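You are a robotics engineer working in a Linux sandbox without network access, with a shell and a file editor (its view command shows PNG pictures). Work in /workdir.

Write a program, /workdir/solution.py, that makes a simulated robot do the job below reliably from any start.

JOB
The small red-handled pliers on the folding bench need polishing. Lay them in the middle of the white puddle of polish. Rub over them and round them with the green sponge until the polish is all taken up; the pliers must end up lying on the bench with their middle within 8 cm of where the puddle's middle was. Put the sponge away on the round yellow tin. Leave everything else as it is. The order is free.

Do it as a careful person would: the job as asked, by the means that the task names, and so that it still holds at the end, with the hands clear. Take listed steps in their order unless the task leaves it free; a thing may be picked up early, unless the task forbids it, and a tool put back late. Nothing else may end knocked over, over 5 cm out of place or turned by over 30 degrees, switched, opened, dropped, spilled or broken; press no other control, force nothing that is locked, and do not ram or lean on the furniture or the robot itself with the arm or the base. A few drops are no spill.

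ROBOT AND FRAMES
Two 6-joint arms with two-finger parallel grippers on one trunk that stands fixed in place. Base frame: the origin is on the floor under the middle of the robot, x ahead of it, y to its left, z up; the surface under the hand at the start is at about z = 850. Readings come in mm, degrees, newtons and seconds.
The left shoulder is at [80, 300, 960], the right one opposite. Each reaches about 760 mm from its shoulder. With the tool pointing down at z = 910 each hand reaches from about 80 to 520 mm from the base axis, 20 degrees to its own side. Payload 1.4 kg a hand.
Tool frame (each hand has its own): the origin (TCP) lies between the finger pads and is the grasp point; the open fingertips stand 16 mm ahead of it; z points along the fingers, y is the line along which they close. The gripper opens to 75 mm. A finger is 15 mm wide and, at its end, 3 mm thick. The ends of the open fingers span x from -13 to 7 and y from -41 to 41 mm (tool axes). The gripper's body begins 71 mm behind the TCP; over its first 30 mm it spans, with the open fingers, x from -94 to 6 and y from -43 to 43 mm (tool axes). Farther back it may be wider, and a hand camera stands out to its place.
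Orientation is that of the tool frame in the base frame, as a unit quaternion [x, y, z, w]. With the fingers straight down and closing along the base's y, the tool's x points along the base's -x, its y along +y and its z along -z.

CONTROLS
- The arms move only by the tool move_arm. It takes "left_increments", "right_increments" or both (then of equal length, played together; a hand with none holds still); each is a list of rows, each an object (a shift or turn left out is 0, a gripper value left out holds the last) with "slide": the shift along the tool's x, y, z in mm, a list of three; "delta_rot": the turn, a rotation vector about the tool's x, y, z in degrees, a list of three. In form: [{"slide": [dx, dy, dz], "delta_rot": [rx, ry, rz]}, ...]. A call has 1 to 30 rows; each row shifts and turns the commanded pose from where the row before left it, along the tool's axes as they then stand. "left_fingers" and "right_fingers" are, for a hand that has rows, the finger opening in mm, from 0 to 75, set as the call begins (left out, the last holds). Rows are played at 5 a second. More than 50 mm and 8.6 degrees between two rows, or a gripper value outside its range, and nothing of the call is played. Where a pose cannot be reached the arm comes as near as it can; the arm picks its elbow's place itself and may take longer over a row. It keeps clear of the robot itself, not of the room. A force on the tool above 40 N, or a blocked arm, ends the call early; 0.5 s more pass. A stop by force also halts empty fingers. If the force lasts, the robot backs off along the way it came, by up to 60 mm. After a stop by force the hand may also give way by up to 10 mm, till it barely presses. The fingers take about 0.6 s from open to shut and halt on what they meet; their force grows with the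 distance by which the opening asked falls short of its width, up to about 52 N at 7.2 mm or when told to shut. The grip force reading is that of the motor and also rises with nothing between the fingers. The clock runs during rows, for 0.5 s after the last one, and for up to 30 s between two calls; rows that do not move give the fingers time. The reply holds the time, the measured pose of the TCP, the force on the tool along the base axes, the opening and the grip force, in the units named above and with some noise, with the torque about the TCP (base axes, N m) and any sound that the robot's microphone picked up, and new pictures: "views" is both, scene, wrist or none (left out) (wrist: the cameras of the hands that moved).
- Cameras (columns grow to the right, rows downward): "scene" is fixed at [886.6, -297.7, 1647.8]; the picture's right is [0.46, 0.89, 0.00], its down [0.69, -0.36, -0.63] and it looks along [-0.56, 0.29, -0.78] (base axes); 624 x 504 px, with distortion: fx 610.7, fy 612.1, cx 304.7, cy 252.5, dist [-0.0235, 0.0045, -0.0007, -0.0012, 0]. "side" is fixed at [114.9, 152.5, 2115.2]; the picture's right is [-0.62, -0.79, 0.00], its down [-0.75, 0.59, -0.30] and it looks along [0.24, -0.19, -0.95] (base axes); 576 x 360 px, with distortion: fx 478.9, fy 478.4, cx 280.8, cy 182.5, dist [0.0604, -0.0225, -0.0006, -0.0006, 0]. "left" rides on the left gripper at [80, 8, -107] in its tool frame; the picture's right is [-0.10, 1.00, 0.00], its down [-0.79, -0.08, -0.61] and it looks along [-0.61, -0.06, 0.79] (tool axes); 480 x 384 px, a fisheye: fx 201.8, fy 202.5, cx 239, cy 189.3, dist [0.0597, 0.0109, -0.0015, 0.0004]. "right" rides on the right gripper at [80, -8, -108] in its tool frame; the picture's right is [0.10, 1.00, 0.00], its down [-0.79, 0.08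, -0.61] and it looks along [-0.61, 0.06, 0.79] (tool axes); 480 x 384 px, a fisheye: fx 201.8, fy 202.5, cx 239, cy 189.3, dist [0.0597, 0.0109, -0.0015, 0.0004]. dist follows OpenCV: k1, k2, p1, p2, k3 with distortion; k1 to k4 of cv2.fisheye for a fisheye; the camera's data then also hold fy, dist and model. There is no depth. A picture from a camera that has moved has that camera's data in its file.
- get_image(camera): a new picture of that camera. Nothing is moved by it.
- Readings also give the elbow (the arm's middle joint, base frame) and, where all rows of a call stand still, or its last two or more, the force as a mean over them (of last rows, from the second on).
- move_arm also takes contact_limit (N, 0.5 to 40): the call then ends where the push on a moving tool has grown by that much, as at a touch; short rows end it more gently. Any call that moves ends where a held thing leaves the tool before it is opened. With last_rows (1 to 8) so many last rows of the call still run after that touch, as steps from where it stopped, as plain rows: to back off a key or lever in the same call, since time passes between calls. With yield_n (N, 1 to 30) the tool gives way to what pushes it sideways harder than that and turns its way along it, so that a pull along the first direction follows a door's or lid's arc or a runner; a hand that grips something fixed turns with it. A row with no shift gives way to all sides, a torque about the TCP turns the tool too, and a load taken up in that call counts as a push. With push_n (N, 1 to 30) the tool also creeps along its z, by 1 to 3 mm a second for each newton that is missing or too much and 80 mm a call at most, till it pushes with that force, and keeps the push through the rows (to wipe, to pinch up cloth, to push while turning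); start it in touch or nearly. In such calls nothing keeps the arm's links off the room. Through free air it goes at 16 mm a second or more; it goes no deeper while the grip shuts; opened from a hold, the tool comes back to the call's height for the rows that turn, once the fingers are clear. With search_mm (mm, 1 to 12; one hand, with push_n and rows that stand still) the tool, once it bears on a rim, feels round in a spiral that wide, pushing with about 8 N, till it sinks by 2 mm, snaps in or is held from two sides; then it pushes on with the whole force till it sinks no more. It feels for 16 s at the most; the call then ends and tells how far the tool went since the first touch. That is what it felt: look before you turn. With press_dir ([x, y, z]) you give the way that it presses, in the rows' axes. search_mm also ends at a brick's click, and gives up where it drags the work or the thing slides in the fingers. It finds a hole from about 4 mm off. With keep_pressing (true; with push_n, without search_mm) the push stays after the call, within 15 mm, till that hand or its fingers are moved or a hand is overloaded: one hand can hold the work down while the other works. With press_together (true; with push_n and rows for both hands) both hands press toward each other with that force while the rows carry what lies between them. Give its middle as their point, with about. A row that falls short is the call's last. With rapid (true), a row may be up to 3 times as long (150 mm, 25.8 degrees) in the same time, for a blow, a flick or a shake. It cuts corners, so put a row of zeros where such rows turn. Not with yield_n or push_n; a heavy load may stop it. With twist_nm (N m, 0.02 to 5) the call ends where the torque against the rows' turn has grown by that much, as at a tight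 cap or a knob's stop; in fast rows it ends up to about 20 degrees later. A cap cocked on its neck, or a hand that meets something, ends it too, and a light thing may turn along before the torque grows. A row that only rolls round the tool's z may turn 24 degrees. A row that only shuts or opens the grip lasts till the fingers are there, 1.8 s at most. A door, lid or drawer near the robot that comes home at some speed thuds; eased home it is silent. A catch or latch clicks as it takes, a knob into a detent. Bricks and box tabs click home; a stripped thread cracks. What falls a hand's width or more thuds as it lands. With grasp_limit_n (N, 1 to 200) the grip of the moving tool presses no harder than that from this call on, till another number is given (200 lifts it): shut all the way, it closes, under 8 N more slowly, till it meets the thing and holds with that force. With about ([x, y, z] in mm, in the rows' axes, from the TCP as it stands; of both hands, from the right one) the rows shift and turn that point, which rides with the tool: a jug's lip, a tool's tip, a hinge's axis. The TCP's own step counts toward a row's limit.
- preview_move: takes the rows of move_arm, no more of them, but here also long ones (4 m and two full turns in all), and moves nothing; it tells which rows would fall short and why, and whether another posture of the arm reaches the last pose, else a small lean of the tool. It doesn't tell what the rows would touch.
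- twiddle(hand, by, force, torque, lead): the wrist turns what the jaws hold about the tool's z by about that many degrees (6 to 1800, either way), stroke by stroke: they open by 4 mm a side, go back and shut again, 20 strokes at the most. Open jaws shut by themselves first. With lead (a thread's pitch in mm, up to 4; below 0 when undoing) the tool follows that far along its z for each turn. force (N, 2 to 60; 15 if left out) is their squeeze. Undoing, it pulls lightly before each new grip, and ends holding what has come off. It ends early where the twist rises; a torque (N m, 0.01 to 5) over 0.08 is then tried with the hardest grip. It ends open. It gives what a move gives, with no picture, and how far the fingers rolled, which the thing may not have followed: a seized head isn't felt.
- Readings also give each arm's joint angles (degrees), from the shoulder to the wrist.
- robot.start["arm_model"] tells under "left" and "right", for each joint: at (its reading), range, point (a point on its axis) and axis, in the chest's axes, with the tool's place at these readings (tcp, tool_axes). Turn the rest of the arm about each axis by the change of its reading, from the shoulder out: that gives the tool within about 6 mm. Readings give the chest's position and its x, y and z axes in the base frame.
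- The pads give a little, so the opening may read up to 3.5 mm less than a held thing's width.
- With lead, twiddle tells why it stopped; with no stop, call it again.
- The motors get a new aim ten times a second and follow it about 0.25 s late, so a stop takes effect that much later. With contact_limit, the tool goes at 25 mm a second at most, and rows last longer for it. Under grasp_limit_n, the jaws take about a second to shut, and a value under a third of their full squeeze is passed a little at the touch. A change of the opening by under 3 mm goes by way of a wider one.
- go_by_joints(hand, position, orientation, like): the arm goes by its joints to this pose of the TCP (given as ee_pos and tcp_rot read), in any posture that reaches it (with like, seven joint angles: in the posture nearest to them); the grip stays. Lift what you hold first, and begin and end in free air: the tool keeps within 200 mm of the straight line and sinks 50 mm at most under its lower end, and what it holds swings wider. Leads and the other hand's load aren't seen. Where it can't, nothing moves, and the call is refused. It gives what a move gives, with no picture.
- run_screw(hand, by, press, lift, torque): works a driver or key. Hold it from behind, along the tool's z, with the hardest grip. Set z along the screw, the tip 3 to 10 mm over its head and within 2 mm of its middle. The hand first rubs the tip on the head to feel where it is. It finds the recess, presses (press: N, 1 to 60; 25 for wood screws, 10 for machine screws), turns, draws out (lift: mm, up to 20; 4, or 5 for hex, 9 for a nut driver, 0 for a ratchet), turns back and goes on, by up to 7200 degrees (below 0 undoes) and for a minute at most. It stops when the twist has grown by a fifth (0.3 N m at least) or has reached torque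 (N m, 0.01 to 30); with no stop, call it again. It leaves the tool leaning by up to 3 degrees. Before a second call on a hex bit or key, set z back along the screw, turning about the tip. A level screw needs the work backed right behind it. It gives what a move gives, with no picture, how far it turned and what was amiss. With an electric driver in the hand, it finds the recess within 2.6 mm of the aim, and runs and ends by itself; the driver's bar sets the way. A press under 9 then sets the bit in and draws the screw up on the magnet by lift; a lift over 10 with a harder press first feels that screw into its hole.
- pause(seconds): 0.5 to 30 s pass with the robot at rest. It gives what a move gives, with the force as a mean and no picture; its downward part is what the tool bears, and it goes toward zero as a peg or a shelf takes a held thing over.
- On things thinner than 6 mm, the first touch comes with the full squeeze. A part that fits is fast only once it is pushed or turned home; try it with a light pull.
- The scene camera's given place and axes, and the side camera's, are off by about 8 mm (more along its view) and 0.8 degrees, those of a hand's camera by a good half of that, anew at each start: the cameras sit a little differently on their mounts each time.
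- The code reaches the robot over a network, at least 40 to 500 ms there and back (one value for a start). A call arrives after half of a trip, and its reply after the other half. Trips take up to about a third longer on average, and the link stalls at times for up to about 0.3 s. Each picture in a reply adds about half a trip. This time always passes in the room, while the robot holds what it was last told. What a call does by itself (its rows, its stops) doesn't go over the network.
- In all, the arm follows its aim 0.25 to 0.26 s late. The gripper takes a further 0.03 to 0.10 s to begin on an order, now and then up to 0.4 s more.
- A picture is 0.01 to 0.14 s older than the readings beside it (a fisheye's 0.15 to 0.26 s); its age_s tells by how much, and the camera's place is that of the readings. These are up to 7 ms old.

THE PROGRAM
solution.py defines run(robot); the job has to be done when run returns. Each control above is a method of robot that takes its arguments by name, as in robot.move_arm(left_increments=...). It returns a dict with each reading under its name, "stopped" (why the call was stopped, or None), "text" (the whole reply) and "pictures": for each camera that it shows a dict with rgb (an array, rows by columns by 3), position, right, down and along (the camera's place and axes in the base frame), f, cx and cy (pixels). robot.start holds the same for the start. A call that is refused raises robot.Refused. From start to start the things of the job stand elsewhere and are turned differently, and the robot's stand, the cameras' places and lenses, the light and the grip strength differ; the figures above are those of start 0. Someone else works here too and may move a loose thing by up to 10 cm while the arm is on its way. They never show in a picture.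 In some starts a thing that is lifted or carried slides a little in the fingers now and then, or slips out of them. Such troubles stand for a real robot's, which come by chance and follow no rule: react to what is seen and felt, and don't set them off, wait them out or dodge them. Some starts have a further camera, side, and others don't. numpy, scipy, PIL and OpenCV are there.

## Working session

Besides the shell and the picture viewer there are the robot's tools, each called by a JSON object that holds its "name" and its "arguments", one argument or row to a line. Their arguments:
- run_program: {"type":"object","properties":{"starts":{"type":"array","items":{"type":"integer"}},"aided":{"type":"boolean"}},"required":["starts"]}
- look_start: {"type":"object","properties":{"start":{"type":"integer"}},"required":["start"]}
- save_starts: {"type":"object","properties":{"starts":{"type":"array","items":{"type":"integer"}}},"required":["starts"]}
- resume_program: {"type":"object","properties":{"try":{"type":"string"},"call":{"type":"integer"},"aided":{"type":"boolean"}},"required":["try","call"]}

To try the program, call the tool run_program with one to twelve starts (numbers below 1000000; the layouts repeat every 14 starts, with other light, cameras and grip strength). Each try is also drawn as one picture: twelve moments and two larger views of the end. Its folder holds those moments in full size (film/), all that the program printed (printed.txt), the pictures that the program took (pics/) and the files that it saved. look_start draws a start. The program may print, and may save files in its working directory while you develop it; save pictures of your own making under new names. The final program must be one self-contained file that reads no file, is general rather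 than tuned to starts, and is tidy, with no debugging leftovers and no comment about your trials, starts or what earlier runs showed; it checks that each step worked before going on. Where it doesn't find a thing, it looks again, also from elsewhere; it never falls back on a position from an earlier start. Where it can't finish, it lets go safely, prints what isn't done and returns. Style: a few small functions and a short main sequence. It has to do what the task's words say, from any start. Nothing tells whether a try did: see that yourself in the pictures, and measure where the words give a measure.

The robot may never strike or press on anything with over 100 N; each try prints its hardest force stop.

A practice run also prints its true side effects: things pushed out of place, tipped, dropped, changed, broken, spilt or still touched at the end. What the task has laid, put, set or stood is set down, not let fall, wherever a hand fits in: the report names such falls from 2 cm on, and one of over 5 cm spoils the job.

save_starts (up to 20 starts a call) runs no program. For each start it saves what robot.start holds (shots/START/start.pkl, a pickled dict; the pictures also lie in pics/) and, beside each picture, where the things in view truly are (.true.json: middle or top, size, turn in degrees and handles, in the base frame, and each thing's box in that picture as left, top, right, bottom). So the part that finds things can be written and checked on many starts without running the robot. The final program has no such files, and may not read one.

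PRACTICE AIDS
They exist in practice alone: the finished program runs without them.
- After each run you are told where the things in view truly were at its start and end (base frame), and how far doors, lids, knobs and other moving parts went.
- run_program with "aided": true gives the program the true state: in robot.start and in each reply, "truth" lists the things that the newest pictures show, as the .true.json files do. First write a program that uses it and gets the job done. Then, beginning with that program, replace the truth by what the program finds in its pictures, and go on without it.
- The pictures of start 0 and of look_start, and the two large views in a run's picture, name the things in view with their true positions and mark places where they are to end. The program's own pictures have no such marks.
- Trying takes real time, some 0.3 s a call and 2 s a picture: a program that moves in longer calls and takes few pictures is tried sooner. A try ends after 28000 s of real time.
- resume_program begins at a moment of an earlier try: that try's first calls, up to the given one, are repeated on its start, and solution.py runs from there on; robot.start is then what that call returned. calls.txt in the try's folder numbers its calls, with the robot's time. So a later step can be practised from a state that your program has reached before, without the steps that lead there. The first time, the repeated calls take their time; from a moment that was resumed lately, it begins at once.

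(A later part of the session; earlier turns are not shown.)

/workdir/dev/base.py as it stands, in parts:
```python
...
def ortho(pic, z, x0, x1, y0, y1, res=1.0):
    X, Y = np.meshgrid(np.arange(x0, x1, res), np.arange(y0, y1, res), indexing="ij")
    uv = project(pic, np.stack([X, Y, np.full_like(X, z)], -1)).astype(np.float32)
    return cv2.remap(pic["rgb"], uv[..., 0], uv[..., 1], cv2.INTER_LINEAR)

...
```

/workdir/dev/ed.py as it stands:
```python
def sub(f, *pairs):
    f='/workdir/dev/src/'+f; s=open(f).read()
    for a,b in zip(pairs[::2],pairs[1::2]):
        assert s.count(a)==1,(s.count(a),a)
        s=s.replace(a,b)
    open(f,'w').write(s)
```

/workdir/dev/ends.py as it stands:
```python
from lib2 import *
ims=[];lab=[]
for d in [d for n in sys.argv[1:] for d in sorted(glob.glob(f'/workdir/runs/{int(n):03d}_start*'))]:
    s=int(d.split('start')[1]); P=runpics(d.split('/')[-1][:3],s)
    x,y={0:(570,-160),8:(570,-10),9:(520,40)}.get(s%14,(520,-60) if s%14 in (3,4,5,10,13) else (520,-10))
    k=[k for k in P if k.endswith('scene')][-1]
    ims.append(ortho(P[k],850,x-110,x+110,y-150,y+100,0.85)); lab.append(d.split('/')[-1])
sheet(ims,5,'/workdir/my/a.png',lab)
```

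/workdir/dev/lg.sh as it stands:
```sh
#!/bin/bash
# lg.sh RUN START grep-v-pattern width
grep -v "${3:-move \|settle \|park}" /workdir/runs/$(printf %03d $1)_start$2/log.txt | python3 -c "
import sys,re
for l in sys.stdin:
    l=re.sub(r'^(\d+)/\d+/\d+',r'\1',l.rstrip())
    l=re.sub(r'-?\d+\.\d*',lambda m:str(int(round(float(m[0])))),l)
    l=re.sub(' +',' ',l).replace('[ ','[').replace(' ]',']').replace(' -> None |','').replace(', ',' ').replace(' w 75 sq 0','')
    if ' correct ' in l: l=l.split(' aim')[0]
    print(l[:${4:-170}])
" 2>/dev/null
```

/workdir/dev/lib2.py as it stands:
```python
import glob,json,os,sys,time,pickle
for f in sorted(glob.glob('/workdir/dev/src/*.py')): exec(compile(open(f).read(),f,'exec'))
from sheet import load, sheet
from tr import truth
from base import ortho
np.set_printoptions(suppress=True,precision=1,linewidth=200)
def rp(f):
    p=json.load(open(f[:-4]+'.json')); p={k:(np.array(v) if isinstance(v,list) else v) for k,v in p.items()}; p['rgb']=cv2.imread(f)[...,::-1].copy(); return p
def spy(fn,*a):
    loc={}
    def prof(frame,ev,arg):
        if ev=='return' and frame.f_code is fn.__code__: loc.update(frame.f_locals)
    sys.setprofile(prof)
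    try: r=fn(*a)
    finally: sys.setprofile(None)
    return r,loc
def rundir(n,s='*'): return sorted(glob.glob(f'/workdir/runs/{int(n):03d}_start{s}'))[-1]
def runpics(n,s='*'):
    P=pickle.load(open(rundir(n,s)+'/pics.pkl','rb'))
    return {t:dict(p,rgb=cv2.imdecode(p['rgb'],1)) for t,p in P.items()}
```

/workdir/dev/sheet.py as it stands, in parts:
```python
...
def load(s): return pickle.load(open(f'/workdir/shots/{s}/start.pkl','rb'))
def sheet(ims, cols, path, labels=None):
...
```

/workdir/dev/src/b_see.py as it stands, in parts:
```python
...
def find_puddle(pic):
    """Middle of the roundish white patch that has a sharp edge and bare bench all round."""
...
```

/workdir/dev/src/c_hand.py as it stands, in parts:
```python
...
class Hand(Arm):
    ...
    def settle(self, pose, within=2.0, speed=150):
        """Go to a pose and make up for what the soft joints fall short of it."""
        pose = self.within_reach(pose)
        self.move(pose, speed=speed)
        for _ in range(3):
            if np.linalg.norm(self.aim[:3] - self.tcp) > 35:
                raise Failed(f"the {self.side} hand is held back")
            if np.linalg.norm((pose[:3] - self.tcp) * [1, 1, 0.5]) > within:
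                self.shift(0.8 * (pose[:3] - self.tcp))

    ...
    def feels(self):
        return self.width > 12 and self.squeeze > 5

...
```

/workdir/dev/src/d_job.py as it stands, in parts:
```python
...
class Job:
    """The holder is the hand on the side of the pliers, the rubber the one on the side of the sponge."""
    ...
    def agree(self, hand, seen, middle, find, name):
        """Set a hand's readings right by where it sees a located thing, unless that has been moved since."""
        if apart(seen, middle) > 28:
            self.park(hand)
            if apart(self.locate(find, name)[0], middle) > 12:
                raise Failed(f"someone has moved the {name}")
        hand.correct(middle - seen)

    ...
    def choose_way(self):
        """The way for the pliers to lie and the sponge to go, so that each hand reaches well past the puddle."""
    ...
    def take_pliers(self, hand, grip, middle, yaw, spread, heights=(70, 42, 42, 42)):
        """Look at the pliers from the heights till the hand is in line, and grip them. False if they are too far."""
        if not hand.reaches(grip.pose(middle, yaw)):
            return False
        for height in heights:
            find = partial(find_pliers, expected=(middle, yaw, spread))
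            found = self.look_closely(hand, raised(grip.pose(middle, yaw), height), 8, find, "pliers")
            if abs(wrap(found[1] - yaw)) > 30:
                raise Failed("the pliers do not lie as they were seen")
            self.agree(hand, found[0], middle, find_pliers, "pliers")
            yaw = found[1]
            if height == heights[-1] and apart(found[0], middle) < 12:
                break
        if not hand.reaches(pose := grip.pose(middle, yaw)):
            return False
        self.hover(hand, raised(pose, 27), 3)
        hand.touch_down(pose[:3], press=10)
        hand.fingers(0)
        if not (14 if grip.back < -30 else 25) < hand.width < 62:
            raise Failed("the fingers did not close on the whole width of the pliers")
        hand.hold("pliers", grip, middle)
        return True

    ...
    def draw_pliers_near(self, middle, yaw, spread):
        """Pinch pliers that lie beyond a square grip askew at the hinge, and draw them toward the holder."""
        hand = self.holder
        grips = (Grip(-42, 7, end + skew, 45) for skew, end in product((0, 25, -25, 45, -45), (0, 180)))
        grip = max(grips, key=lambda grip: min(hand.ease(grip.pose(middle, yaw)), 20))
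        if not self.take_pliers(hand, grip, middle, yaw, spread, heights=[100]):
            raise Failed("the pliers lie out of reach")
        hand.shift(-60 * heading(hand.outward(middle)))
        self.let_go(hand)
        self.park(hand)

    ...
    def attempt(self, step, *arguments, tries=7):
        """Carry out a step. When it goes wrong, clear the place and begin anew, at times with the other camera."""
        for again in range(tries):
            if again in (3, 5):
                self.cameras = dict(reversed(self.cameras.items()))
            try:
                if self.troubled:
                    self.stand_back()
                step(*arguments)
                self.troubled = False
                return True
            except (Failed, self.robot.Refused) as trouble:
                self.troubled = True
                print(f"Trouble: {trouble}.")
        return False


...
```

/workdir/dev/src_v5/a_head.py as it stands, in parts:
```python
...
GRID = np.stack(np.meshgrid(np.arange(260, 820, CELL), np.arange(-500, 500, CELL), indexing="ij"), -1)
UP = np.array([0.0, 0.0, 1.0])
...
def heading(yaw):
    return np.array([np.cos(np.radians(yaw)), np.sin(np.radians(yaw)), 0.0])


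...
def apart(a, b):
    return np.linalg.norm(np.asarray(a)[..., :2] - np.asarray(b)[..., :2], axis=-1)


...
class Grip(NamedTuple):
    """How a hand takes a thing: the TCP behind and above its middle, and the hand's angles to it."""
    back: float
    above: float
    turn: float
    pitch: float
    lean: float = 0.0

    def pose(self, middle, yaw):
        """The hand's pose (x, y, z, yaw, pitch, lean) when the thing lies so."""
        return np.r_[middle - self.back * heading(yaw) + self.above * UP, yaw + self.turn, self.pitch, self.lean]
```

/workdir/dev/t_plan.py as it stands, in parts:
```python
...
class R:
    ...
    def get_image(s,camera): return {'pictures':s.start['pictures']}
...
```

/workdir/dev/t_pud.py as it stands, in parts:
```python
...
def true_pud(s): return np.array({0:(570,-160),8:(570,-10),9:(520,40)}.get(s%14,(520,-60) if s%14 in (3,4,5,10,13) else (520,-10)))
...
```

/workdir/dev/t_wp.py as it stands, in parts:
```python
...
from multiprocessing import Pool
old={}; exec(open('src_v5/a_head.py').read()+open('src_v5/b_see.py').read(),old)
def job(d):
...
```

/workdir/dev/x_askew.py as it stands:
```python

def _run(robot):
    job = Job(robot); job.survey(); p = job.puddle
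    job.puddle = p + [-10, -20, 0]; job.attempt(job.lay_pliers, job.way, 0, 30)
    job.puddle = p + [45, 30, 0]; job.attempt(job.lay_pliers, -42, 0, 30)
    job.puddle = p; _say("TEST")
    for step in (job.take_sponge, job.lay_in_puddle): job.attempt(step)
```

```bash
cd /workdir/dev; cat > /tmp/e.py <<'EOF'
from ed import sub
sub("d_job.py", "if apart(seen, middle) > 28:", "if np.linalg.norm(seen - middle) > 26:",
"tries=7", "tries=10", "if again in (3, 5):", "if again in (3, 5, 8):")
EOF
PYTHONPATH=. python3 /tmp/e.py; python3 - <<'EOF'
import pickle,numpy as np
R=pickle.load(open('/tmp/R.pkl','rb'))
d=np.array([(r[4]-r[7])[:3] for r in R if r[4] is not None and '29_' not in r[0]])
print(len(d),(np.linalg.norm(d,axis=1)>26).sum(),(np.linalg.norm(d[:,:2],axis=1)>28).sum())
EOF
grep -m3 " touch_down " ../runs/030_start29/log.txt | cut -c1-200; ./mk.sh x_askew.py
```

```text
140 3 2
17/19/36       touch_down right [ 435.5 -184.   865. ] -> None | aim [ 435.2 -183.4  850.2   15.1   40.     0. ] lag [ 2.5 -1.1 15. ] w 74.9 sq 0.1 F [-2.9, -0.7, 12.1]
23/28/52     touch_down right [541.2   7.9 865.3] -> None | aim [543.8  13.4 855.3  46.2  40.    0. ] lag [ 6.5 -1.  14.9] w 54.2 sq 33.9 F [2.9, -0.2, 4.1]
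51/77/168     touch_down right [497.  -51.6 865. ] -> None | aim [493.  -52.1 841.2  46.1  45.    0. ] lag [ 5.4  1.5 18.8] w 74.9 sq 0.1 F [-0.5, -1.4, 8.4]
```

{"name": "run_program", "arguments": {
  "starts": [1,8,9,2,7,22],
  "aided": true
}}

```text
start 1: the program ran to its end; ended at 205 s after 110 calls; force stops 0; side effects: wax sponge is still touched; picture: runs/034_start1/film.png
truly, at the start (base frame, mm): pliers middle [404.0, -184.0, 858.0], turned -166.0 degrees; folding bench top [688.0, -250.0, 850.0], turned -90.0 degrees; sponge middle [474.0, 156.0, 866.0]; wax tin middle [594.0, 300.0, 859.0], turned 160.0 degrees; shoe middle [508.0, 431.0, 887.0], turned -90.0 degrees; shoe middle [508.0, 549.0, 887.0], turned -90.0 degrees; shoe dryer dial middle [738.0, 305.0, 914.0], turned to 0.0 degrees (shut 0.0, open 90.0); ironing pad middle [578.0, -650.0, 854.0], turned -90.0 degrees; tea towel middle [578.0, -653.0, 859.0], its own corners [[429.0, -456.0, 859.0], [429.0, -818.0, 862.0], [709.0, -837.0, 860.0], [708.0, -476.0, 865.0]], 100% lying open
truly, at the end (base frame, mm): pliers middle [520.0, 3.0, 858.0], turned -132.0 degrees; folding bench top [688.0, -250.0, 850.0], turned -90.0 degrees; sponge middle [440.0, 252.0, 907.0]; wax tin middle [594.0, 300.0, 859.0], turned 160.0 degrees; shoe middle [508.0, 431.0, 887.0], turned -90.0 degrees; shoe dryer dial middle [738.0, 305.0, 914.0], turned to 0.0 degrees (shut 0.0, open 90.0); shoe middle [508.0, 549.0, 887.0], turned -90.0 degrees
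truly, parts that move: shoe dryer dial turns from 0 (shut) to 90 (open) degrees: 0 at the start, 0 to 0 on the way, 0 at the end
Trouble: the right hand is held back.

start 8: the program ran to its end; ended at 331 s after 150 calls; force stops 0; side effects: wax sponge is still touched; picture: runs/034_start8/film.png
truly, at the start (base frame, mm): pliers middle [494.0, -184.0, 858.0], turned 92.0 degrees; folding bench top [738.0, -250.0, 850.0], turned -90.0 degrees; sponge middle [436.0, 196.0, 866.0]; wax tin middle [570.0, 276.0, 859.0], turned 26.0 degrees; shoe middle [558.0, 431.0, 887.0], turned -90.0 degrees; shoe middle [558.0, 549.0, 887.0], turned -90.0 degrees; shoe dryer dial middle [788.0, 305.0, 914.0], turned to 0.0 degrees (shut 0.0, open 90.0); ironing pad middle [628.0, -650.0, 854.0], turned -90.0 degrees; tea towel middle [628.0, -653.0, 859.0], its own corners [[479.0, -456.0, 859.0], [479.0, -818.0, 862.0], [759.0, -837.0, 860.0], [758.0, -476.0, 865.0]], 100% lying open
truly, at the end (base frame, mm): pliers middle [616.0, 6.0, 858.0], turned -40.0 degrees; folding bench top [738.0, -250.0, 850.0], turned -90.0 degrees; sponge middle [500.0, 260.0, 915.0]; wax tin middle [570.0, 276.0, 859.0], turned 26.0 degrees; shoe middle [558.0, 431.0, 887.0], turned -90.0 degrees; shoe middle [558.0, 549.0, 887.0], turned -90.0 degrees; shoe dryer dial middle [788.0, 305.0, 914.0], turned to 0.0 degrees (shut 0.0, open 90.0)
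truly, parts that move: shoe dryer dial turns from 0 (shut) to 90 (open) degrees: 0 at the start, 0 to 0 on the way, 0 at the end
Trouble: the pliers lie out of reach.
Trouble: the pliers lie out of reach.
Trouble: the pliers lie out of reach.
Trouble: the pliers lie out of reach.
Trouble: the pliers lie out of reach.
Trouble: the pliers lie out of reach.
Trouble: the pliers lie out of reach.
Trouble: the pliers lie out of reach.
Trouble: the pliers lie out of reach.
Trouble: the pliers lie out of reach.

start 9: the program ran to its end; ended at 305 s after 146 calls; force stops 0; side effects: wax sponge is still touched; picture: runs/034_start9/film.png
truly, at the start (base frame, mm): pliers middle [548.0, -188.0, 858.0], turned -116.0 degrees; folding bench top [688.0, -200.0, 850.0], turned -90.0 degrees; sponge middle [507.0, 209.0, 866.0]; wax tin middle [561.0, 339.0, 859.0], turned 59.0 degrees; shoe middle [508.0, 481.0, 887.0], turned -90.0 degrees; shoe middle [508.0, 599.0, 887.0], turned -90.0 degrees; shoe dryer dial middle [738.0, 355.0, 914.0], turned to 0.0 degrees (shut 0.0, open 90.0); ironing pad middle [578.0, -600.0, 854.0], turned -90.0 degrees; tea towel middle [578.0, -603.0, 859.0], its own corners [[429.0, -406.0, 859.0], [429.0, -768.0, 862.0], [709.0, -787.0, 860.0], [708.0, -426.0, 865.0]], 100% lying open
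truly, at the end (base frame, mm): pliers middle [578.0, 72.0, 858.0], turned 141.0 degrees; folding bench top [688.0, -200.0, 850.0], turned -90.0 degrees; sponge middle [443.0, 312.0, 922.0]; wax tin middle [561.0, 339.0, 859.0], turned 59.0 degrees; shoe middle [508.0, 481.0, 887.0], turned -90.0 degrees; shoe middle [508.0, 599.0, 887.0], turned -90.0 degrees; shoe dryer dial middle [738.0, 355.0, 914.0], turned to 0.0 degrees (shut 0.0, open 90.0); ironing pad middle [578.0, -600.0, 854.0], turned -90.0 degrees; tea towel middle [578.0, -603.0, 859.0], its own corners [[429.0, -406.0, 859.0], [429.0, -768.0, 862.0], [709.0, -787.0, 860.0], [708.0, -426.0, 865.0]], 100% lying open
truly, parts that move: shoe dryer dial turns from 0 (shut) to 90 (open) degrees: 0 at the start, 0 to 0 on the way, 0 at the end
Trouble: the pliers lie out of reach.
Trouble: the pliers lie out of reach.
Trouble: the pliers lie out of reach.
Trouble: the pliers lie out of reach.
Trouble: the pliers lie out of reach.
Trouble: the pliers lie out of reach.
Trouble: the pliers lie out of reach.
Trouble: the pliers lie out of reach.
Trouble: the pliers lie out of reach.
Trouble: the pliers lie out of reach.

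start 2: the program ran to its end; ended at 185 s after 116 calls; force stops 0; side effects: wax sponge is still touched; picture: runs/034_start2/film.png
truly, at the start (base frame, mm): pliers middle [525.0, -188.0, 858.0], turned 39.0 degrees; folding bench top [688.0, -250.0, 850.0], turned -90.0 degrees; sponge middle [381.0, 97.0, 866.0]; wax tin middle [613.0, 244.0, 859.0], turned -37.0 degrees; shoe middle [508.0, 431.0, 887.0], turned -90.0 degrees; shoe middle [508.0, 549.0, 887.0], turned -90.0 degrees; shoe dryer dial middle [738.0, 305.0, 914.0], turned to 0.0 degrees (shut 0.0, open 90.0); ironing pad middle [578.0, -650.0, 854.0], turned -90.0 degrees; tea towel middle [578.0, -653.0, 859.0], its own corners [[429.0, -456.0, 859.0], [429.0, -818.0, 862.0], [709.0, -837.0, 860.0], [708.0, -476.0, 865.0]], 100% lying open
truly, at the end (base frame, mm): pliers middle [533.0, -1.0, 858.0], turned 45.0 degrees; folding bench top [688.0, -250.0, 850.0], turned -90.0 degrees; sponge middle [450.0, 226.0, 915.0]; wax tin middle [613.0, 244.0, 859.0], turned -37.0 degrees; shoe middle [508.0, 431.0, 887.0], turned -90.0 degrees; shoe dryer dial middle [738.0, 305.0, 914.0], turned to 0.0 degrees (shut 0.0, open 90.0); shoe middle [508.0, 549.0, 887.0], turned -90.0 degrees
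truly, parts that move: shoe dryer dial turns from 0 (shut) to 90 (open) degrees: 0 at the start, 0 to 0 on the way, 0 at the end
Trouble: the pliers slipped out of the right hand.

start 7: the program ran to its end; ended at 242 s after 124 calls; force stops 0; side effects: wax sponge is still touched; picture: runs/034_start7/film.png
truly, at the start (base frame, mm): pliers middle [433.0, -94.0, 858.0], turned 2.0 degrees; folding bench top [688.0, -250.0, 850.0], turned -90.0 degrees; sponge middle [483.0, 139.0, 866.0]; wax tin middle [684.0, 131.0, 859.0], turned 46.0 degrees; shoe middle [508.0, 431.0, 887.0], turned -90.0 degrees; shoe middle [508.0, 549.0, 887.0], turned -90.0 degrees; shoe dryer dial middle [738.0, 305.0, 914.0], turned to 0.0 degrees (shut 0.0, open 90.0); ironing pad middle [578.0, -650.0, 854.0], turned -90.0 degrees; tea towel middle [578.0, -653.0, 859.0], its own corners [[429.0, -456.0, 859.0], [429.0, -818.0, 862.0], [709.0, -837.0, 860.0], [708.0, -476.0, 865.0]], 100% lying open
truly, at the end (base frame, mm): pliers middle [527.0, -8.0, 858.0], turned 48.0 degrees; folding bench top [688.0, -250.0, 850.0], turned -90.0 degrees; sponge middle [446.0, 233.0, 917.0]; wax tin middle [684.0, 131.0, 859.0], turned 46.0 degrees; shoe middle [508.0, 431.0, 887.0], turned -90.0 degrees; shoe dryer dial middle [738.0, 305.0, 914.0], turned to 0.0 degrees (shut 0.0, open 90.0); shoe middle [508.0, 549.0, 887.0], turned -90.0 degrees
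truly, parts that move: shoe dryer dial turns from 0 (shut) to 90 (open) degrees: 0 at the start, 0 to 0 on the way, 0 at the end
Trouble: the pliers slipped out of the left hand.

start 22: the program ran to its end; ended at 330 s after 168 calls; force stops 0; side effects: wax sponge is still touched; picture: runs/034_start22/film.png
truly, at the start (base frame, mm): pliers middle [494.0, -184.0, 858.0], turned 92.0 degrees; folding bench top [738.0, -250.0, 850.0], turned -90.0 degrees; sponge middle [436.0, 196.0, 866.0]; wax tin middle [570.0, 276.0, 859.0], turned 26.0 degrees; shoe middle [558.0, 431.0, 887.0], turned -90.0 degrees; shoe middle [558.0, 549.0, 887.0], turned -90.0 degrees; shoe dryer dial middle [788.0, 305.0, 914.0], turned to 0.0 degrees (shut 0.0, open 90.0); ironing pad middle [628.0, -650.0, 854.0], turned -90.0 degrees; tea towel middle [628.0, -653.0, 859.0], its own corners [[479.0, -456.0, 859.0], [479.0, -818.0, 862.0], [759.0, -837.0, 860.0], [758.0, -476.0, 865.0]], 100% lying open
truly, at the end (base frame, mm): pliers middle [612.0, 8.0, 858.0], turned -40.0 degrees; folding bench top [738.0, -250.0, 850.0], turned -90.0 degrees; sponge middle [499.0, 259.0, 915.0]; wax tin middle [570.0, 276.0, 859.0], turned 26.0 degrees; shoe middle [558.0, 431.0, 887.0], turned -90.0 degrees; shoe dryer dial middle [788.0, 305.0, 914.0], turned to 0.0 degrees (shut 0.0, open 90.0); shoe middle [558.0, 549.0, 887.0], turned -90.0 degrees
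truly, parts that move: shoe dryer dial turns from 0 (shut) to 90 (open) degrees: 0 at the start, 0 to 0 on the way, 0 at the end
Trouble: the pliers slipped out of the left hand.
Trouble: the pliers lie out of reach.
Trouble: the pliers lie out of reach.
Trouble: the pliers lie out of reach.
Trouble: the pliers lie out of reach.
Trouble: the pliers lie out of reach.
Trouble: the pliers lie out of reach.
Trouble: the pliers lie out of reach.
Trouble: the pliers lie out of reach.
Trouble: the pliers lie out of reach.
Trouble: the pliers lie out of reach.
```

```bash
cd /workdir/dev; for s in 8 9; do echo == $s; ./lg.sh 34 $s "park\|move \|look\|retire\|stand_back\|sponge\|let_go\|lay_\|side>" 130 | sed -n '/TEST/,$p' | grep -v left | head -10; done; echo == 1;  ./lg.sh 34 1 "park\|look\|retire\|stand_back\|sponge\|let_go\|lay_\|side>" 130 | grep -B9 -A6 "held back"; grep -h "correct right" ../runs/034_start{8,9,22}/log.txt | head -0
```

```text
== 8
49 TEST
62 plan_pliers [627 12 858] -39 0 [576 -10 850] 49 -> (right,(25,7,0,45,8),49)
62 take_pliers right (25,7,0,45,8) [627 12 858] -39 0
62 take_pliers -> False
62 correct right [0 0 0]
62 draw_pliers_near [627 12 858] -39 0
62 take_pliers right (-42,7,45,45,0) [627 12 858] -39 0
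64 settle right [659 -15 965 6 45 0] 8 aim [616 -35 965 6 45 0] lag [0 -1 -1] F [4 2 2]
65 find_pliers <65_right> -> ([639 33 876],-42,0)
67 correct right [-12 -21 -18]
== 9
50 TEST
64 plan_pliers [567 67 858] 141 0 [514 42 850] 50 -> (right,(10,7,180,45,8),230)
64 take_pliers right (10,7,180,45,8) [567 67 858] 141 0
64 take_pliers -> False
64 correct right [0 0 0]
64 draw_pliers_near [567 67 858] 141 0
64 take_pliers right (-42,7,225,45,0) [567 67 858] 141 0
66 settle right [535 94 965 366 45 0] 8 aim [516 78 965 6 45 0] lag [2 -2 -4] F [4 3 2]
67 find_pliers <67_right> -> ([585 80 845],136,2)
67 correct right [-18 -13 13]
== 1
96 TRUE pliers [523 -8 858] [178 1]
96 fingers right 0 aim [574 -9 852 -4 40 0] lag [-11 -5 10] w 54 sq 36 F [-1 1 9]
96 take_pliers -> True
97 TRUE pliers [506 -20 863] [178 5]
97 move right aim [563 -14 907 -4 40 0] lag [-17 -10 -39] w 54 sq 37 F [1 0 -4]
98 TRUE pliers [491 -15 865] [-132 6]
98 move right aim [548 13 898 47 40 0] lag [-18 -10 -28] w 54 sq 36 F [-5 -2 -2]
99 TRUE pliers [501 -8 887] [-131 6]
99 move right aim [562 21 920 47 40 0] lag [-21 -11 -28] w 54 sq 37 F [-5 -3 -4]
99 !! settle: the right hand is held back
100 move left aim [457 270 927 -33 45 0] lag [0 -1 0] w 30 sq 11 F [3 -2 0]
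101 TRUE pliers [502 -8 873] [-131 6]
101 move right aim [562 21 902 47 40 0] lag [-20 -10 -24] w 54 sq 36 F [0 1 0]
102 TRUE pliers [520 3 858] [-132 2]
102 move right aim [561 21 853 47 40 0] lag [-4 0 12] w 54 sq 37 F [1 1 8]
102 touch_down right [540 10 862] aim [561 21 853 47 40 0] lag [-4 0 12] w 54 sq 37 F [1 1 8]
```

```bash
cd /workdir/dev; cat > /tmp/e.py <<'EOF'
from ed import sub
sub("c_hand.py", "self.tcp) > 35:", "self.tcp) > (50 if self.holds else 35):")
EOF
PYTHONPATH=. python3 /tmp/e.py
python3 - <<'EOF'
import pickle
s=pickle.load(open('/workdir/shots/120/start.pkl','rb'))
open('/workdir/dev/x_120.py','w').write('''
def _run(robot):
    robot.start = dict(robot.pause(seconds=0.5), arm_model=%r)
    robot.start["pictures"] = {c: robot.get_image(camera=c)["pictures"][c] for c in ("scene", "side", "left", "right")}
    job = Job(robot); job.puddle = np.array([568., -20, 850]); job.tin = np.array([569., 265, 868]); job.choose_way()
    job.cameras["scene"] += [16, -18, 0]; job.room = np.full(GRID.shape[:2], 99.); job.sponge_untouched = False
    job.rubber.holds, job.rubber.grip = "sponge", Grip(14, 8, 0, job.rubber.aim[4])
    for step in (job.rub_over, job.rub_round, job.wipe_up, job.put_sponge_away, job.centre_pliers): print(job.attempt(step))
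''' % (s['arm_model'],))
EOF
./mk.sh x_120.py
```

```text
(no output)
```

{"name": "resume_program", "arguments": {
  "try": "031_start120",
  "call": 56
}}

```text
start 120: the program ran to its end; ended at 453 s after 156 calls; force stops 0; side effects: none; picture: runs/035_start120/film.png
truly, at the start (base frame, mm): pliers middle [494.0, -184.0, 858.0], turned 92.0 degrees; folding bench top [738.0, -250.0, 850.0], turned -90.0 degrees; sponge middle [436.0, 196.0, 866.0]; wax tin middle [570.0, 276.0, 859.0], turned 26.0 degrees; shoe middle [558.0, 431.0, 887.0], turned -90.0 degrees; shoe middle [558.0, 549.0, 887.0], turned -90.0 degrees; shoe dryer dial middle [788.0, 305.0, 914.0], turned to 0.0 degrees (shut 0.0, open 90.0); ironing pad middle [628.0, -650.0, 854.0], turned -90.0 degrees; tea towel middle [628.0, -653.0, 859.0], its own corners [[479.0, -456.0, 859.0], [479.0, -818.0, 862.0], [759.0, -837.0, 860.0], [758.0, -476.0, 865.0]], 100% lying open
truly, at the end (base frame, mm): pliers middle [568.0, 32.0, 858.0], turned -3.0 degrees; folding bench top [738.0, -250.0, 850.0], turned -90.0 degrees; sponge middle [576.0, 274.0, 884.0]; wax tin middle [570.0, 276.0, 859.0], turned 26.0 degrees; shoe middle [558.0, 431.0, 887.0], turned -90.0 degrees; shoe middle [558.0, 549.0, 887.0], turned -90.0 degrees
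truly, parts that move: shoe dryer dial turns from 0 (shut) to 90 (open) degrees: 0 at the start, 0 to 0 on the way, 0 at the end; shoe dryer lid turns from 0 (shut) to 100 (open) degrees: -0 at the start, -0 to -0 on the way, -0 at the end
Trouble: the pliers lie out of reach.
Trouble: the pliers slipped out of the right hand.
True
True
True
True
True
```

```bash
cd /workdir/dev; ./lg.sh 35 120 "park\|move \|look\|retire\|stand_back\|sponge\|let_go\|side>" 130 | head -56; python3 ends.py 35
```

```text
5 choose_way
5 rub_over
5 lay_pliers 48
6 plan_pliers [644 6 858] 63 16 [568 -20 850] 48 -> (right,(3,7,0,45,-8),48)
6 take_pliers right (3,7,0,45,-8) [644 6 858] 63 16
8 settle right [643 3 935 63 45 -8] 8 aim [617 -10 935 63 45 -8] lag [-1 -7 2] w 74 sq 0 F [-9 -4 -2]
9 find_pliers <9_right> -> ([640 25 882],62,14)
12 correct right [4 -18 -24]
14 settle right [642 3 907 62 45 -8] 8 aim [614 -13 907 62 45 -8] lag [0 -7 3] w 74 sq 0 F [-8 -3 -2]
15 find_pliers <15_right> -> ([641 5 858],61,14)
15 correct right [3 1 0]
15 take_pliers -> False
17 correct right [-7 18 25]
17 draw_pliers_near [644 6 858] 63 16
17 take_pliers right (-42,7,-25,45,0) [644 6 858] 63 16
17 take_pliers -> False
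17 !! draw_pliers_near: the pliers lie out of reach
19 correct right [0 0 0]
19 rub_over
19 lay_pliers 48
20 plan_pliers [644 6 858] 63 16 [568 -20 850] 48 -> (right,(3,7,0,45,-8),48)
20 take_pliers right (3,7,0,45,-8) [644 6 858] 63 16
22 settle right [642 3 935 63 45 -8] 8 aim [617 -10 935 63 45 -8] lag [-1 -6 3] w 74 sq 0 F [-5 -2 0]
23 find_pliers <23_right> -> ([639 18 880],61,14)
23 correct right [5 -12 -22]
24 settle right [642 3 907 61 45 -8] 8 aim [620 -9 907 61 45 -8] lag [0 -6 6] w 74 sq 0 F [-3 -4 1]
25 find_pliers <25_right> -> ([642 8 858],60,13)
25 correct right [2 -1 0]
27 settle right [642 3 892 60 45 -8] 3 aim [625 -1 891 60 45 -8] lag [2 -6 3] w 74 sq 0 F [0 0 1]
29 touch_down right [642 3 865] aim [634 5 852 60 45 -8] lag [0 -5 14] w 74 sq 0 F [-6 -5 2]
30 fingers right 0 aim [634 5 852 60 45 -8] lag [4 -3 14] w 50 sq 35 F [7 3 5]
30 take_pliers -> True
33 settle right [566 -22 902 48 45 -8] 15 aim [571 -16 922 48 45 -8] lag [-5 -8 -14] w 50 sq 32 F [-4 -3 -4]
34 !! text (call 34): stopped in row 5 (right hand): the held thing left the tool; the commanded pose is now the measured one
34 !! move: the pliers slipped out of the right hand
36 fingers right 75 aim [574 -18 892 47 45 -8] lag [-1 -1 -1] F [-3 -1 -1]
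38 correct right [0 0 0]
38 rub_over
38 lay_pliers 48
39 lay_pliers -> ([584 -16 858],57,0)
39 take_pliers right (66,7,0,45,0) [584 -16 858] 57 0
41 settle right [548 -72 935 57 45 0] 8 aim [548 -72 935 57 45 0] lag [0 -2 7] F [2 0 1]
42 find_pliers <42_right> -> ([585 -14 858],56,0)
42 correct right [-2 -2 0]
43 settle right [546 -71 907 56 45 0] 8 aim [546 -71 907 56 45 0] lag [0 -1 9] F [-1 -1 2]
44 find_pliers <44_right> -> ([578 -22 853],56,0)
44 correct right [6 5 5]
45 settle right [547 -71 892 56 45 0] 3 aim [547 -71 892 56 45 0] lag [0 0 5] F [2 1 2]
47 touch_down right [547 -71 865] aim [548 -71 848 56 45 0] lag [0 1 14] F [0 0 8]
48 fingers right 0 aim [548 -71 848 56 45 0] lag [3 1 14] w 54 sq 36 F [-4 -2 3]
48 take_pliers -> True
48 rub [[36 47]
 [65 106]] 16
51 touch_down left [597 30 890] 6 aim [596 30 876 -32 50 0] lag [3 -2 17] w 28 sq 12 F [0 0 3]
52 rub [[36 47]
 [65 106]] 16
```

View /workdir/my/a.png

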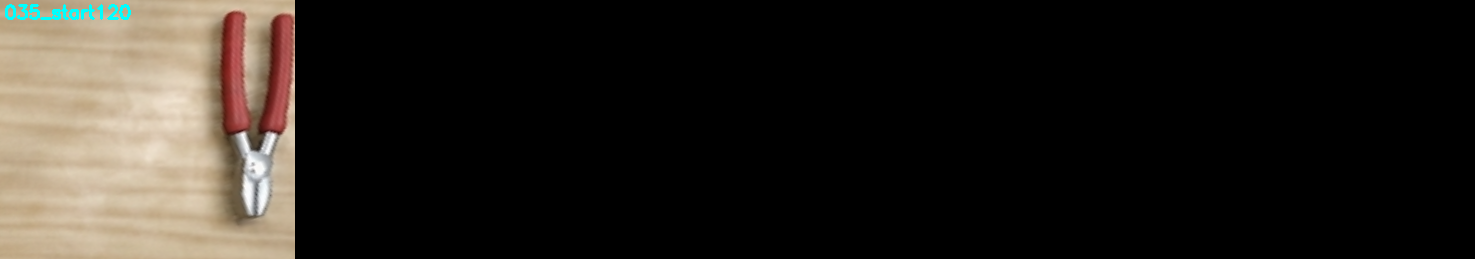

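```bash
cd /workdir/dev; cat > /tmp/e.py <<'EOF'
from ed import sub
sub("a_head.py", '''the TCP behind and above its middle, and the hand's angles to it."""''', '''the TCP behind and above its middle, the hand's angles to it, a shift to its left."""''',
'''    lean: float = 0.0
''', '''    lean: float = 0.0
    aside: float = 0.0
''', '''        return np.r_[middle - self.back * heading(yaw) + self.above * UP, yaw + self.turn, self.pitch, self.lean]
''', '''        tcp = middle - self.back * heading(yaw) + self.aside * heading(yaw + 90) + self.above * UP
        return np.r_[tcp, yaw + self.turn, self.pitch, self.lean]
''')
sub("c_hand.py", "self.width > 12 and", "self.width > 8 and")
sub("d_job.py", "if not (14 if grip.back < -30 else 25) < hand.width < 62:", "if not (8 if grip.aside else 14 if grip.back < -30 else 25) < hand.width < 62:",
"did not close on the whole width of the pliers", "did not close on the pliers as they should",
'''askew at the hinge, and draw them toward the holder."""
        hand = self.holder
        grips = (Grip(-42, 7, end + skew, 45) for skew, end in product((0, 25, -25, 45, -45), (0, 180)))
''', '''by one handle or the hinge, and draw them toward the holder."""
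        hand, grips = self.holder, []
        for skew, end in product((0, 25, -25, 45, -45), (0, 180)):
            handle = max(37 * heading(skew)[0], 21 + spread)
            grips += [Grip(back, 7, end + skew, 45, 0, aside) for back, aside in ((-42, 0), (65, handle), (65, -handle))]
''')
EOF
PYTHONPATH=. python3 /tmp/e.py; awk 'length>120' src/*.py; ./mk.sh x_askew.py
```

```text
            grips += [Grip(back, 7, end + skew, 45, 0, aside) for back, aside in ((-42, 0), (65, handle), (65, -handle))]
```

{"name": "run_program", "arguments": {
  "starts": [8,9,7,22,11],
  "aided": true
}}

```text
start 8: the program ran to its end; ended at 380 s after 161 calls; force stops 0; side effects: wax sponge is still touched; picture: runs/036_start8/film.png
truly, at the start (base frame, mm): pliers middle [494.0, -184.0, 858.0], turned 92.0 degrees; folding bench top [738.0, -250.0, 850.0], turned -90.0 degrees; sponge middle [436.0, 196.0, 866.0]; wax tin middle [570.0, 276.0, 859.0], turned 26.0 degrees; shoe middle [558.0, 431.0, 887.0], turned -90.0 degrees; shoe middle [558.0, 549.0, 887.0], turned -90.0 degrees; shoe dryer dial middle [788.0, 305.0, 914.0], turned to 0.0 degrees (shut 0.0, open 90.0); ironing pad middle [628.0, -650.0, 854.0], turned -90.0 degrees; tea towel middle [628.0, -653.0, 859.0], its own corners [[479.0, -456.0, 859.0], [479.0, -818.0, 862.0], [759.0, -837.0, 860.0], [758.0, -476.0, 865.0]], 100% lying open
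truly, at the end (base frame, mm): pliers middle [617.0, 15.0, 858.0], turned -48.0 degrees; folding bench top [738.0, -250.0, 850.0], turned -90.0 degrees; sponge middle [499.0, 260.0, 914.0]; wax tin middle [570.0, 276.0, 859.0], turned 26.0 degrees; shoe middle [558.0, 431.0, 887.0], turned -90.0 degrees; shoe middle [558.0, 549.0, 887.0], turned -90.0 degrees; shoe dryer dial middle [788.0, 305.0, 914.0], turned to 0.0 degrees (shut 0.0, open 90.0); rolled socks middle [900.0, -150.0, 880.0], turned 0.0 degrees
truly, parts that move: shoe dryer dial turns from 0 (shut) to 90 (open) degrees: 0 at the start, 0 to 0 on the way, 0 at the end
Trouble: the right hand does not find the pliers.
Trouble: the fingers did not close on the pliers as they should.
Trouble: the pliers lie out of reach.
Trouble: the pliers lie out of reach.
Trouble: the pliers lie out of reach.
Trouble: the pliers lie out of reach.
Trouble: the pliers lie out of reach.
Trouble: the pliers lie out of reach.
Trouble: the pliers lie out of reach.
Trouble: the pliers lie out of reach.
Trouble: the pliers lie out of reach.

start 9: the program ran to its end; ended at 217 s after 121 calls; force stops 0; side effects: wax sponge is still touched; picture: runs/036_start9/film.png
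truly, at the start (base frame, mm): pliers middle [548.0, -188.0, 858.0], turned -116.0 degrees; folding bench top [688.0, -200.0, 850.0], turned -90.0 degrees; sponge middle [507.0, 209.0, 866.0]; wax tin middle [561.0, 339.0, 859.0], turned 59.0 degrees; shoe middle [508.0, 481.0, 887.0], turned -90.0 degrees; shoe middle [508.0, 599.0, 887.0], turned -90.0 degrees; shoe dryer dial middle [738.0, 355.0, 914.0], turned to 0.0 degrees (shut 0.0, open 90.0); ironing pad middle [578.0, -600.0, 854.0], turned -90.0 degrees; tea towel middle [578.0, -603.0, 859.0], its own corners [[429.0, -406.0, 859.0], [429.0, -768.0, 862.0], [709.0, -787.0, 860.0], [708.0, -426.0, 865.0]], 100% lying open
truly, at the end (base frame, mm): pliers middle [521.0, 50.0, 858.0], turned -128.0 degrees; folding bench top [688.0, -200.0, 850.0], turned -90.0 degrees; sponge middle [446.0, 313.0, 919.0]; wax tin middle [561.0, 339.0, 859.0], turned 59.0 degrees; shoe middle [508.0, 481.0, 887.0], turned -90.0 degrees; shoe middle [508.0, 599.0, 887.0], turned -90.0 degrees; shoe dryer dial middle [738.0, 355.0, 914.0], turned to 0.0 degrees (shut 0.0, open 90.0); ironing pad middle [578.0, -600.0, 854.0], turned -90.0 degrees; tea towel middle [578.0, -603.0, 859.0], its own corners [[429.0, -406.0, 859.0], [429.0, -768.0, 862.0], [709.0, -787.0, 860.0], [708.0, -426.0, 865.0]], 100% lying open
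truly, parts that move: shoe dryer dial turns from 0 (shut) to 90 (open) degrees: 0 at the start, 0 to 0 on the way, 0 at the end
Trouble: the fingers did not close on the pliers as they should.

start 7: the program ran to its end; ended at 193 s after 101 calls; force stops 0; side effects: wax sponge is still touched; picture: runs/036_start7/film.png
truly, at the start (base frame, mm): pliers middle [433.0, -94.0, 858.0], turned 2.0 degrees; folding bench top [688.0, -250.0, 850.0], turned -90.0 degrees; sponge middle [483.0, 139.0, 866.0]; wax tin middle [684.0, 131.0, 859.0], turned 46.0 degrees; shoe middle [508.0, 431.0, 887.0], turned -90.0 degrees; shoe middle [508.0, 549.0, 887.0], turned -90.0 degrees; shoe dryer dial middle [738.0, 305.0, 914.0], turned to 0.0 degrees (shut 0.0, open 90.0); ironing pad middle [578.0, -650.0, 854.0], turned -90.0 degrees; tea towel middle [578.0, -653.0, 859.0], its own corners [[429.0, -456.0, 859.0], [429.0, -818.0, 862.0], [709.0, -837.0, 860.0], [708.0, -476.0, 865.0]], 100% lying open
truly, at the end (base frame, mm): pliers middle [526.0, 4.0, 858.0], turned 46.0 degrees; folding bench top [688.0, -250.0, 850.0], turned -90.0 degrees; sponge middle [444.0, 235.0, 919.0]; wax tin middle [684.0, 131.0, 859.0], turned 46.0 degrees; shoe middle [508.0, 431.0, 887.0], turned -90.0 degrees; shoe dryer dial middle [738.0, 305.0, 914.0], turned to 0.0 degrees (shut 0.0, open 90.0); shoe middle [508.0, 549.0, 887.0], turned -90.0 degrees
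truly, parts that move: shoe dryer dial turns from 0 (shut) to 90 (open) degrees: 0 at the start, 0 to 0 on the way, 0 at the end
Trouble: the pliers slipped out of the left hand.

start 22: the program ran to its end; ended at 350 s after 173 calls; force stops 0; side effects: wax sponge is still touched; picture: runs/036_start22/film.png
truly, at the start (base frame, mm): pliers middle [494.0, -184.0, 858.0], turned 92.0 degrees; folding bench top [738.0, -250.0, 850.0], turned -90.0 degrees; sponge middle [436.0, 196.0, 866.0]; wax tin middle [570.0, 276.0, 859.0], turned 26.0 degrees; shoe middle [558.0, 431.0, 887.0], turned -90.0 degrees; shoe middle [558.0, 549.0, 887.0], turned -90.0 degrees; shoe dryer dial middle [788.0, 305.0, 914.0], turned to 0.0 degrees (shut 0.0, open 90.0); ironing pad middle [628.0, -650.0, 854.0], turned -90.0 degrees; tea towel middle [628.0, -653.0, 859.0], its own corners [[479.0, -456.0, 859.0], [479.0, -818.0, 862.0], [759.0, -837.0, 860.0], [758.0, -476.0, 865.0]], 100% lying open
truly, at the end (base frame, mm): pliers middle [620.0, 23.0, 858.0], turned 139.0 degrees; folding bench top [738.0, -250.0, 850.0], turned -90.0 degrees; sponge middle [500.0, 259.0, 913.0]; wax tin middle [570.0, 276.0, 859.0], turned 26.0 degrees; shoe middle [558.0, 431.0, 887.0], turned -90.0 degrees; shoe dryer dial middle [788.0, 305.0, 914.0], turned to 0.0 degrees (shut 0.0, open 90.0); shoe middle [558.0, 549.0, 887.0], turned -90.0 degrees
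truly, parts that move: shoe dryer dial turns from 0 (shut) to 90 (open) degrees: 0 at the start, 0 to 0 on the way, 0 at the end
Trouble: the right hand does not find the pliers.
Trouble: the pliers lie out of reach.
Trouble: the pliers lie out of reach.
Trouble: the pliers lie out of reach.
Trouble: the pliers lie out of reach.
Trouble: the pliers lie out of reach.
Trouble: the pliers lie out of reach.
Trouble: the pliers lie out of reach.
Trouble: the pliers lie out of reach.
Trouble: the pliers lie out of reach.
Trouble: the pliers lie out of reach.

start 11: the program ran to its end; ended at 183 s after 102 calls; force stops 0; side effects: wax sponge is still touched; picture: runs/036_start11/film.png
truly, at the start (base frame, mm): pliers middle [585.0, -230.0, 858.0], turned 91.0 degrees; folding bench top [688.0, -250.0, 850.0], turned -90.0 degrees; sponge middle [462.0, 255.0, 866.0]; wax tin middle [636.0, 168.0, 859.0], turned 155.0 degrees; shoe middle [508.0, 431.0, 887.0], turned -90.0 degrees; shoe middle [508.0, 549.0, 887.0], turned -90.0 degrees; shoe dryer dial middle [738.0, 305.0, 914.0], turned to 0.0 degrees (shut 0.0, open 90.0); ironing pad middle [578.0, -650.0, 854.0], turned -90.0 degrees; tea towel middle [578.0, -653.0, 859.0], its own corners [[429.0, -456.0, 859.0], [429.0, -818.0, 862.0], [709.0, -837.0, 860.0], [708.0, -476.0, 865.0]], 100% lying open
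truly, at the end (base frame, mm): pliers middle [528.0, 1.0, 858.0], turned 42.0 degrees; folding bench top [688.0, -250.0, 850.0], turned -90.0 degrees; sponge middle [446.0, 234.0, 914.0]; wax tin middle [636.0, 168.0, 859.0], turned 155.0 degrees; shoe middle [508.0, 431.0, 887.0], turned -90.0 degrees; shoe dryer dial middle [738.0, 305.0, 914.0], turned to 0.0 degrees (shut 0.0, open 90.0); shoe middle [508.0, 549.0, 887.0], turned -90.0 degrees
truly, parts that move: shoe dryer dial turns from 0 (shut) to 90 (open) degrees: 0 at the start, 0 to 0 on the way, 0 at the end
```

```bash
cd /workdir/dev; for s in 8 9 7 11; do echo == $s; ./lg.sh 36 $s "park\|move \|look\|retire\|stand_back\|sponge\|let_go\|lay_\|side>\|plan_\|settle\|take_pliers ->\|draw_\|correct right .0 0 0\|find_pl\|right 75" 110 | sed -n '/TEST/,$p' | grep -v left | head -$((s>7&&s<10?14:9)); done
```

```text
== 8
61 TEST
77 take_pliers right (25,7,0,45,8,0) [627 14 858] -39 0
77 take_pliers -> False
77 correct right [0 0 0]
77 take_pliers right (65,7,45,45,0,-26) [627 14 858] -39 0
80 correct right [0 -14 -14]
83 TRUE pliers [615 9 858] [-44 1]
83 touch_down right [562 40 865] aim [561 42 852 2 45 0] lag [5 1 18] F [1 2 6]
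85 TRUE pliers [618 15 858] [-47 1]
85 fingers right 0 aim [561 42 852 2 45 0] lag [8 -3 22] w 0 sq 33 F [2 0 5]
85 !! take_pliers: the fingers did not close on the pliers as they should
87 TRUE pliers [617 15 858] [-48 1]
90 correct right [0 14 14]
91 take_pliers right (10,7,0,45,8,0) [630 21 858] -48 2
== 9
51 TEST
68 take_pliers right (25,7,180,45,8,0) [567 68 858] 140 0
68 take_pliers -> False
68 correct right [0 0 0]
68 take_pliers right (65,7,225,45,0,26) [567 68 858] 140 0
71 correct right [-10 -16 5]
75 touch_down right [595 4 865] aim [593 5 849 0 45 0] lag [13 9 22] F [6 3 3]
77 TRUE pliers [576 69 858] [134 1]
78 TRUE pliers [570 58 858] [147 1]
78 fingers right 0 aim [610 17 874 0 50 4] lag [1 0 8] w 0 sq 0 F [-1 -1 0]
78 !! take_pliers: the fingers did not close on the pliers as they should
80 TRUE pliers [570 58 858] [148 1]
83 correct right [10 16 -5]
84 take_pliers right (10,7,180,45,8,0) [559 52 858] 147 2
== 7
48 TEST
62 take_pliers right (10,7,0,45,8,0) [541 34 858] -42 0
62 take_pliers -> False
63 correct right [0 0 0]
63 take_pliers right (65,7,25,45,0,-34) [541 34 858] -42 0
66 correct right [3 -5 -10]
71 touch_down right [470 52 865] aim [469 51 847 -16 45 0] lag [2 0 14] w 74 sq 0 F [3 6 4]
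73 TRUE pliers [552 41 858] [-16 1]
73 fingers right 0 aim [469 51 847 -16 45 0] lag [5 2 14] w 13 sq 35 F [1 2 4]
== 11
52 TEST
66 take_pliers right (25,7,0,45,8,0) [558 17 858] -41 0
66 take_pliers -> False
66 correct right [0 0 0]
66 take_pliers right (65,7,25,45,0,-34) [558 17 858] -41 0
69 correct right [13 1 2]
73 touch_down right [485 28 865] aim [484 30 852 -11 45 0] lag [3 1 14] F [0 2 5]
75 TRUE pliers [561 27 858] [-17 1]
75 fingers right 0 aim [484 30 852 -11 45 0] lag [6 4 14] w 13 sq 32 F [1 0 3]
```

```bash
cd /workdir/dev; cat > /tmp/e.py <<'EOF'
from ed import sub
sub("d_job.py", '''        hand, grips = self.holder, []
        for skew, end in product((0, 25, -25, 45, -45), (0, 180)):
            handle = max(37 * heading(skew)[0], 21 + spread)
            grips += [Grip(back, 7, end + skew, 45, 0, aside) for back, aside in ((-42, 0), (65, handle), (65, -handle))]
''','''        hand, handle = self.holder, max(34, 21 + spread)
        grips = (Grip(back, 7, end + skew, 45, 0, aside) for skew, end in product((0, 25, -25, 36, -36), (0, 180))
                 for back, aside in ((-42, 0), (65, handle), (65, -handle)))
''')
EOF
PYTHONPATH=. python3 /tmp/e.py; awk 'length>120' src/*.py
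cat > ends2.py <<'EOF'
from lib2 import *
from t_pud import true_pud
ims=[];lab=[]
for d in [d for n in sys.argv[1:] for d in sorted(glob.glob(f'/workdir/runs/{int(n):03d}_start*'))]:
    s=int(d.split('start')[1])
    for c in ('side','scene'):
        F=sorted(glob.glob(d+f'/pics/*_{c}.png'))
        if not F: ims+=[np.zeros((9,9,3),np.uint8)]*2; lab+=['','']; continue
        p0,p1=rp(F[1]),rp(F[-1]); q=find_puddle(p0); x,y=true_pud(s) if q is None else q[:2]
        for p in (p0,p1): ims.append(ortho(p,850,x-100,x+100,y-130,y+100,1.25))
        lab+=[f'{s} {c}','end']
sheet(ims,8,'/workdir/my/a.png',lab)
EOF
python3 ends2.py 31; ./mk.sh final
```

```text
(no output)
```

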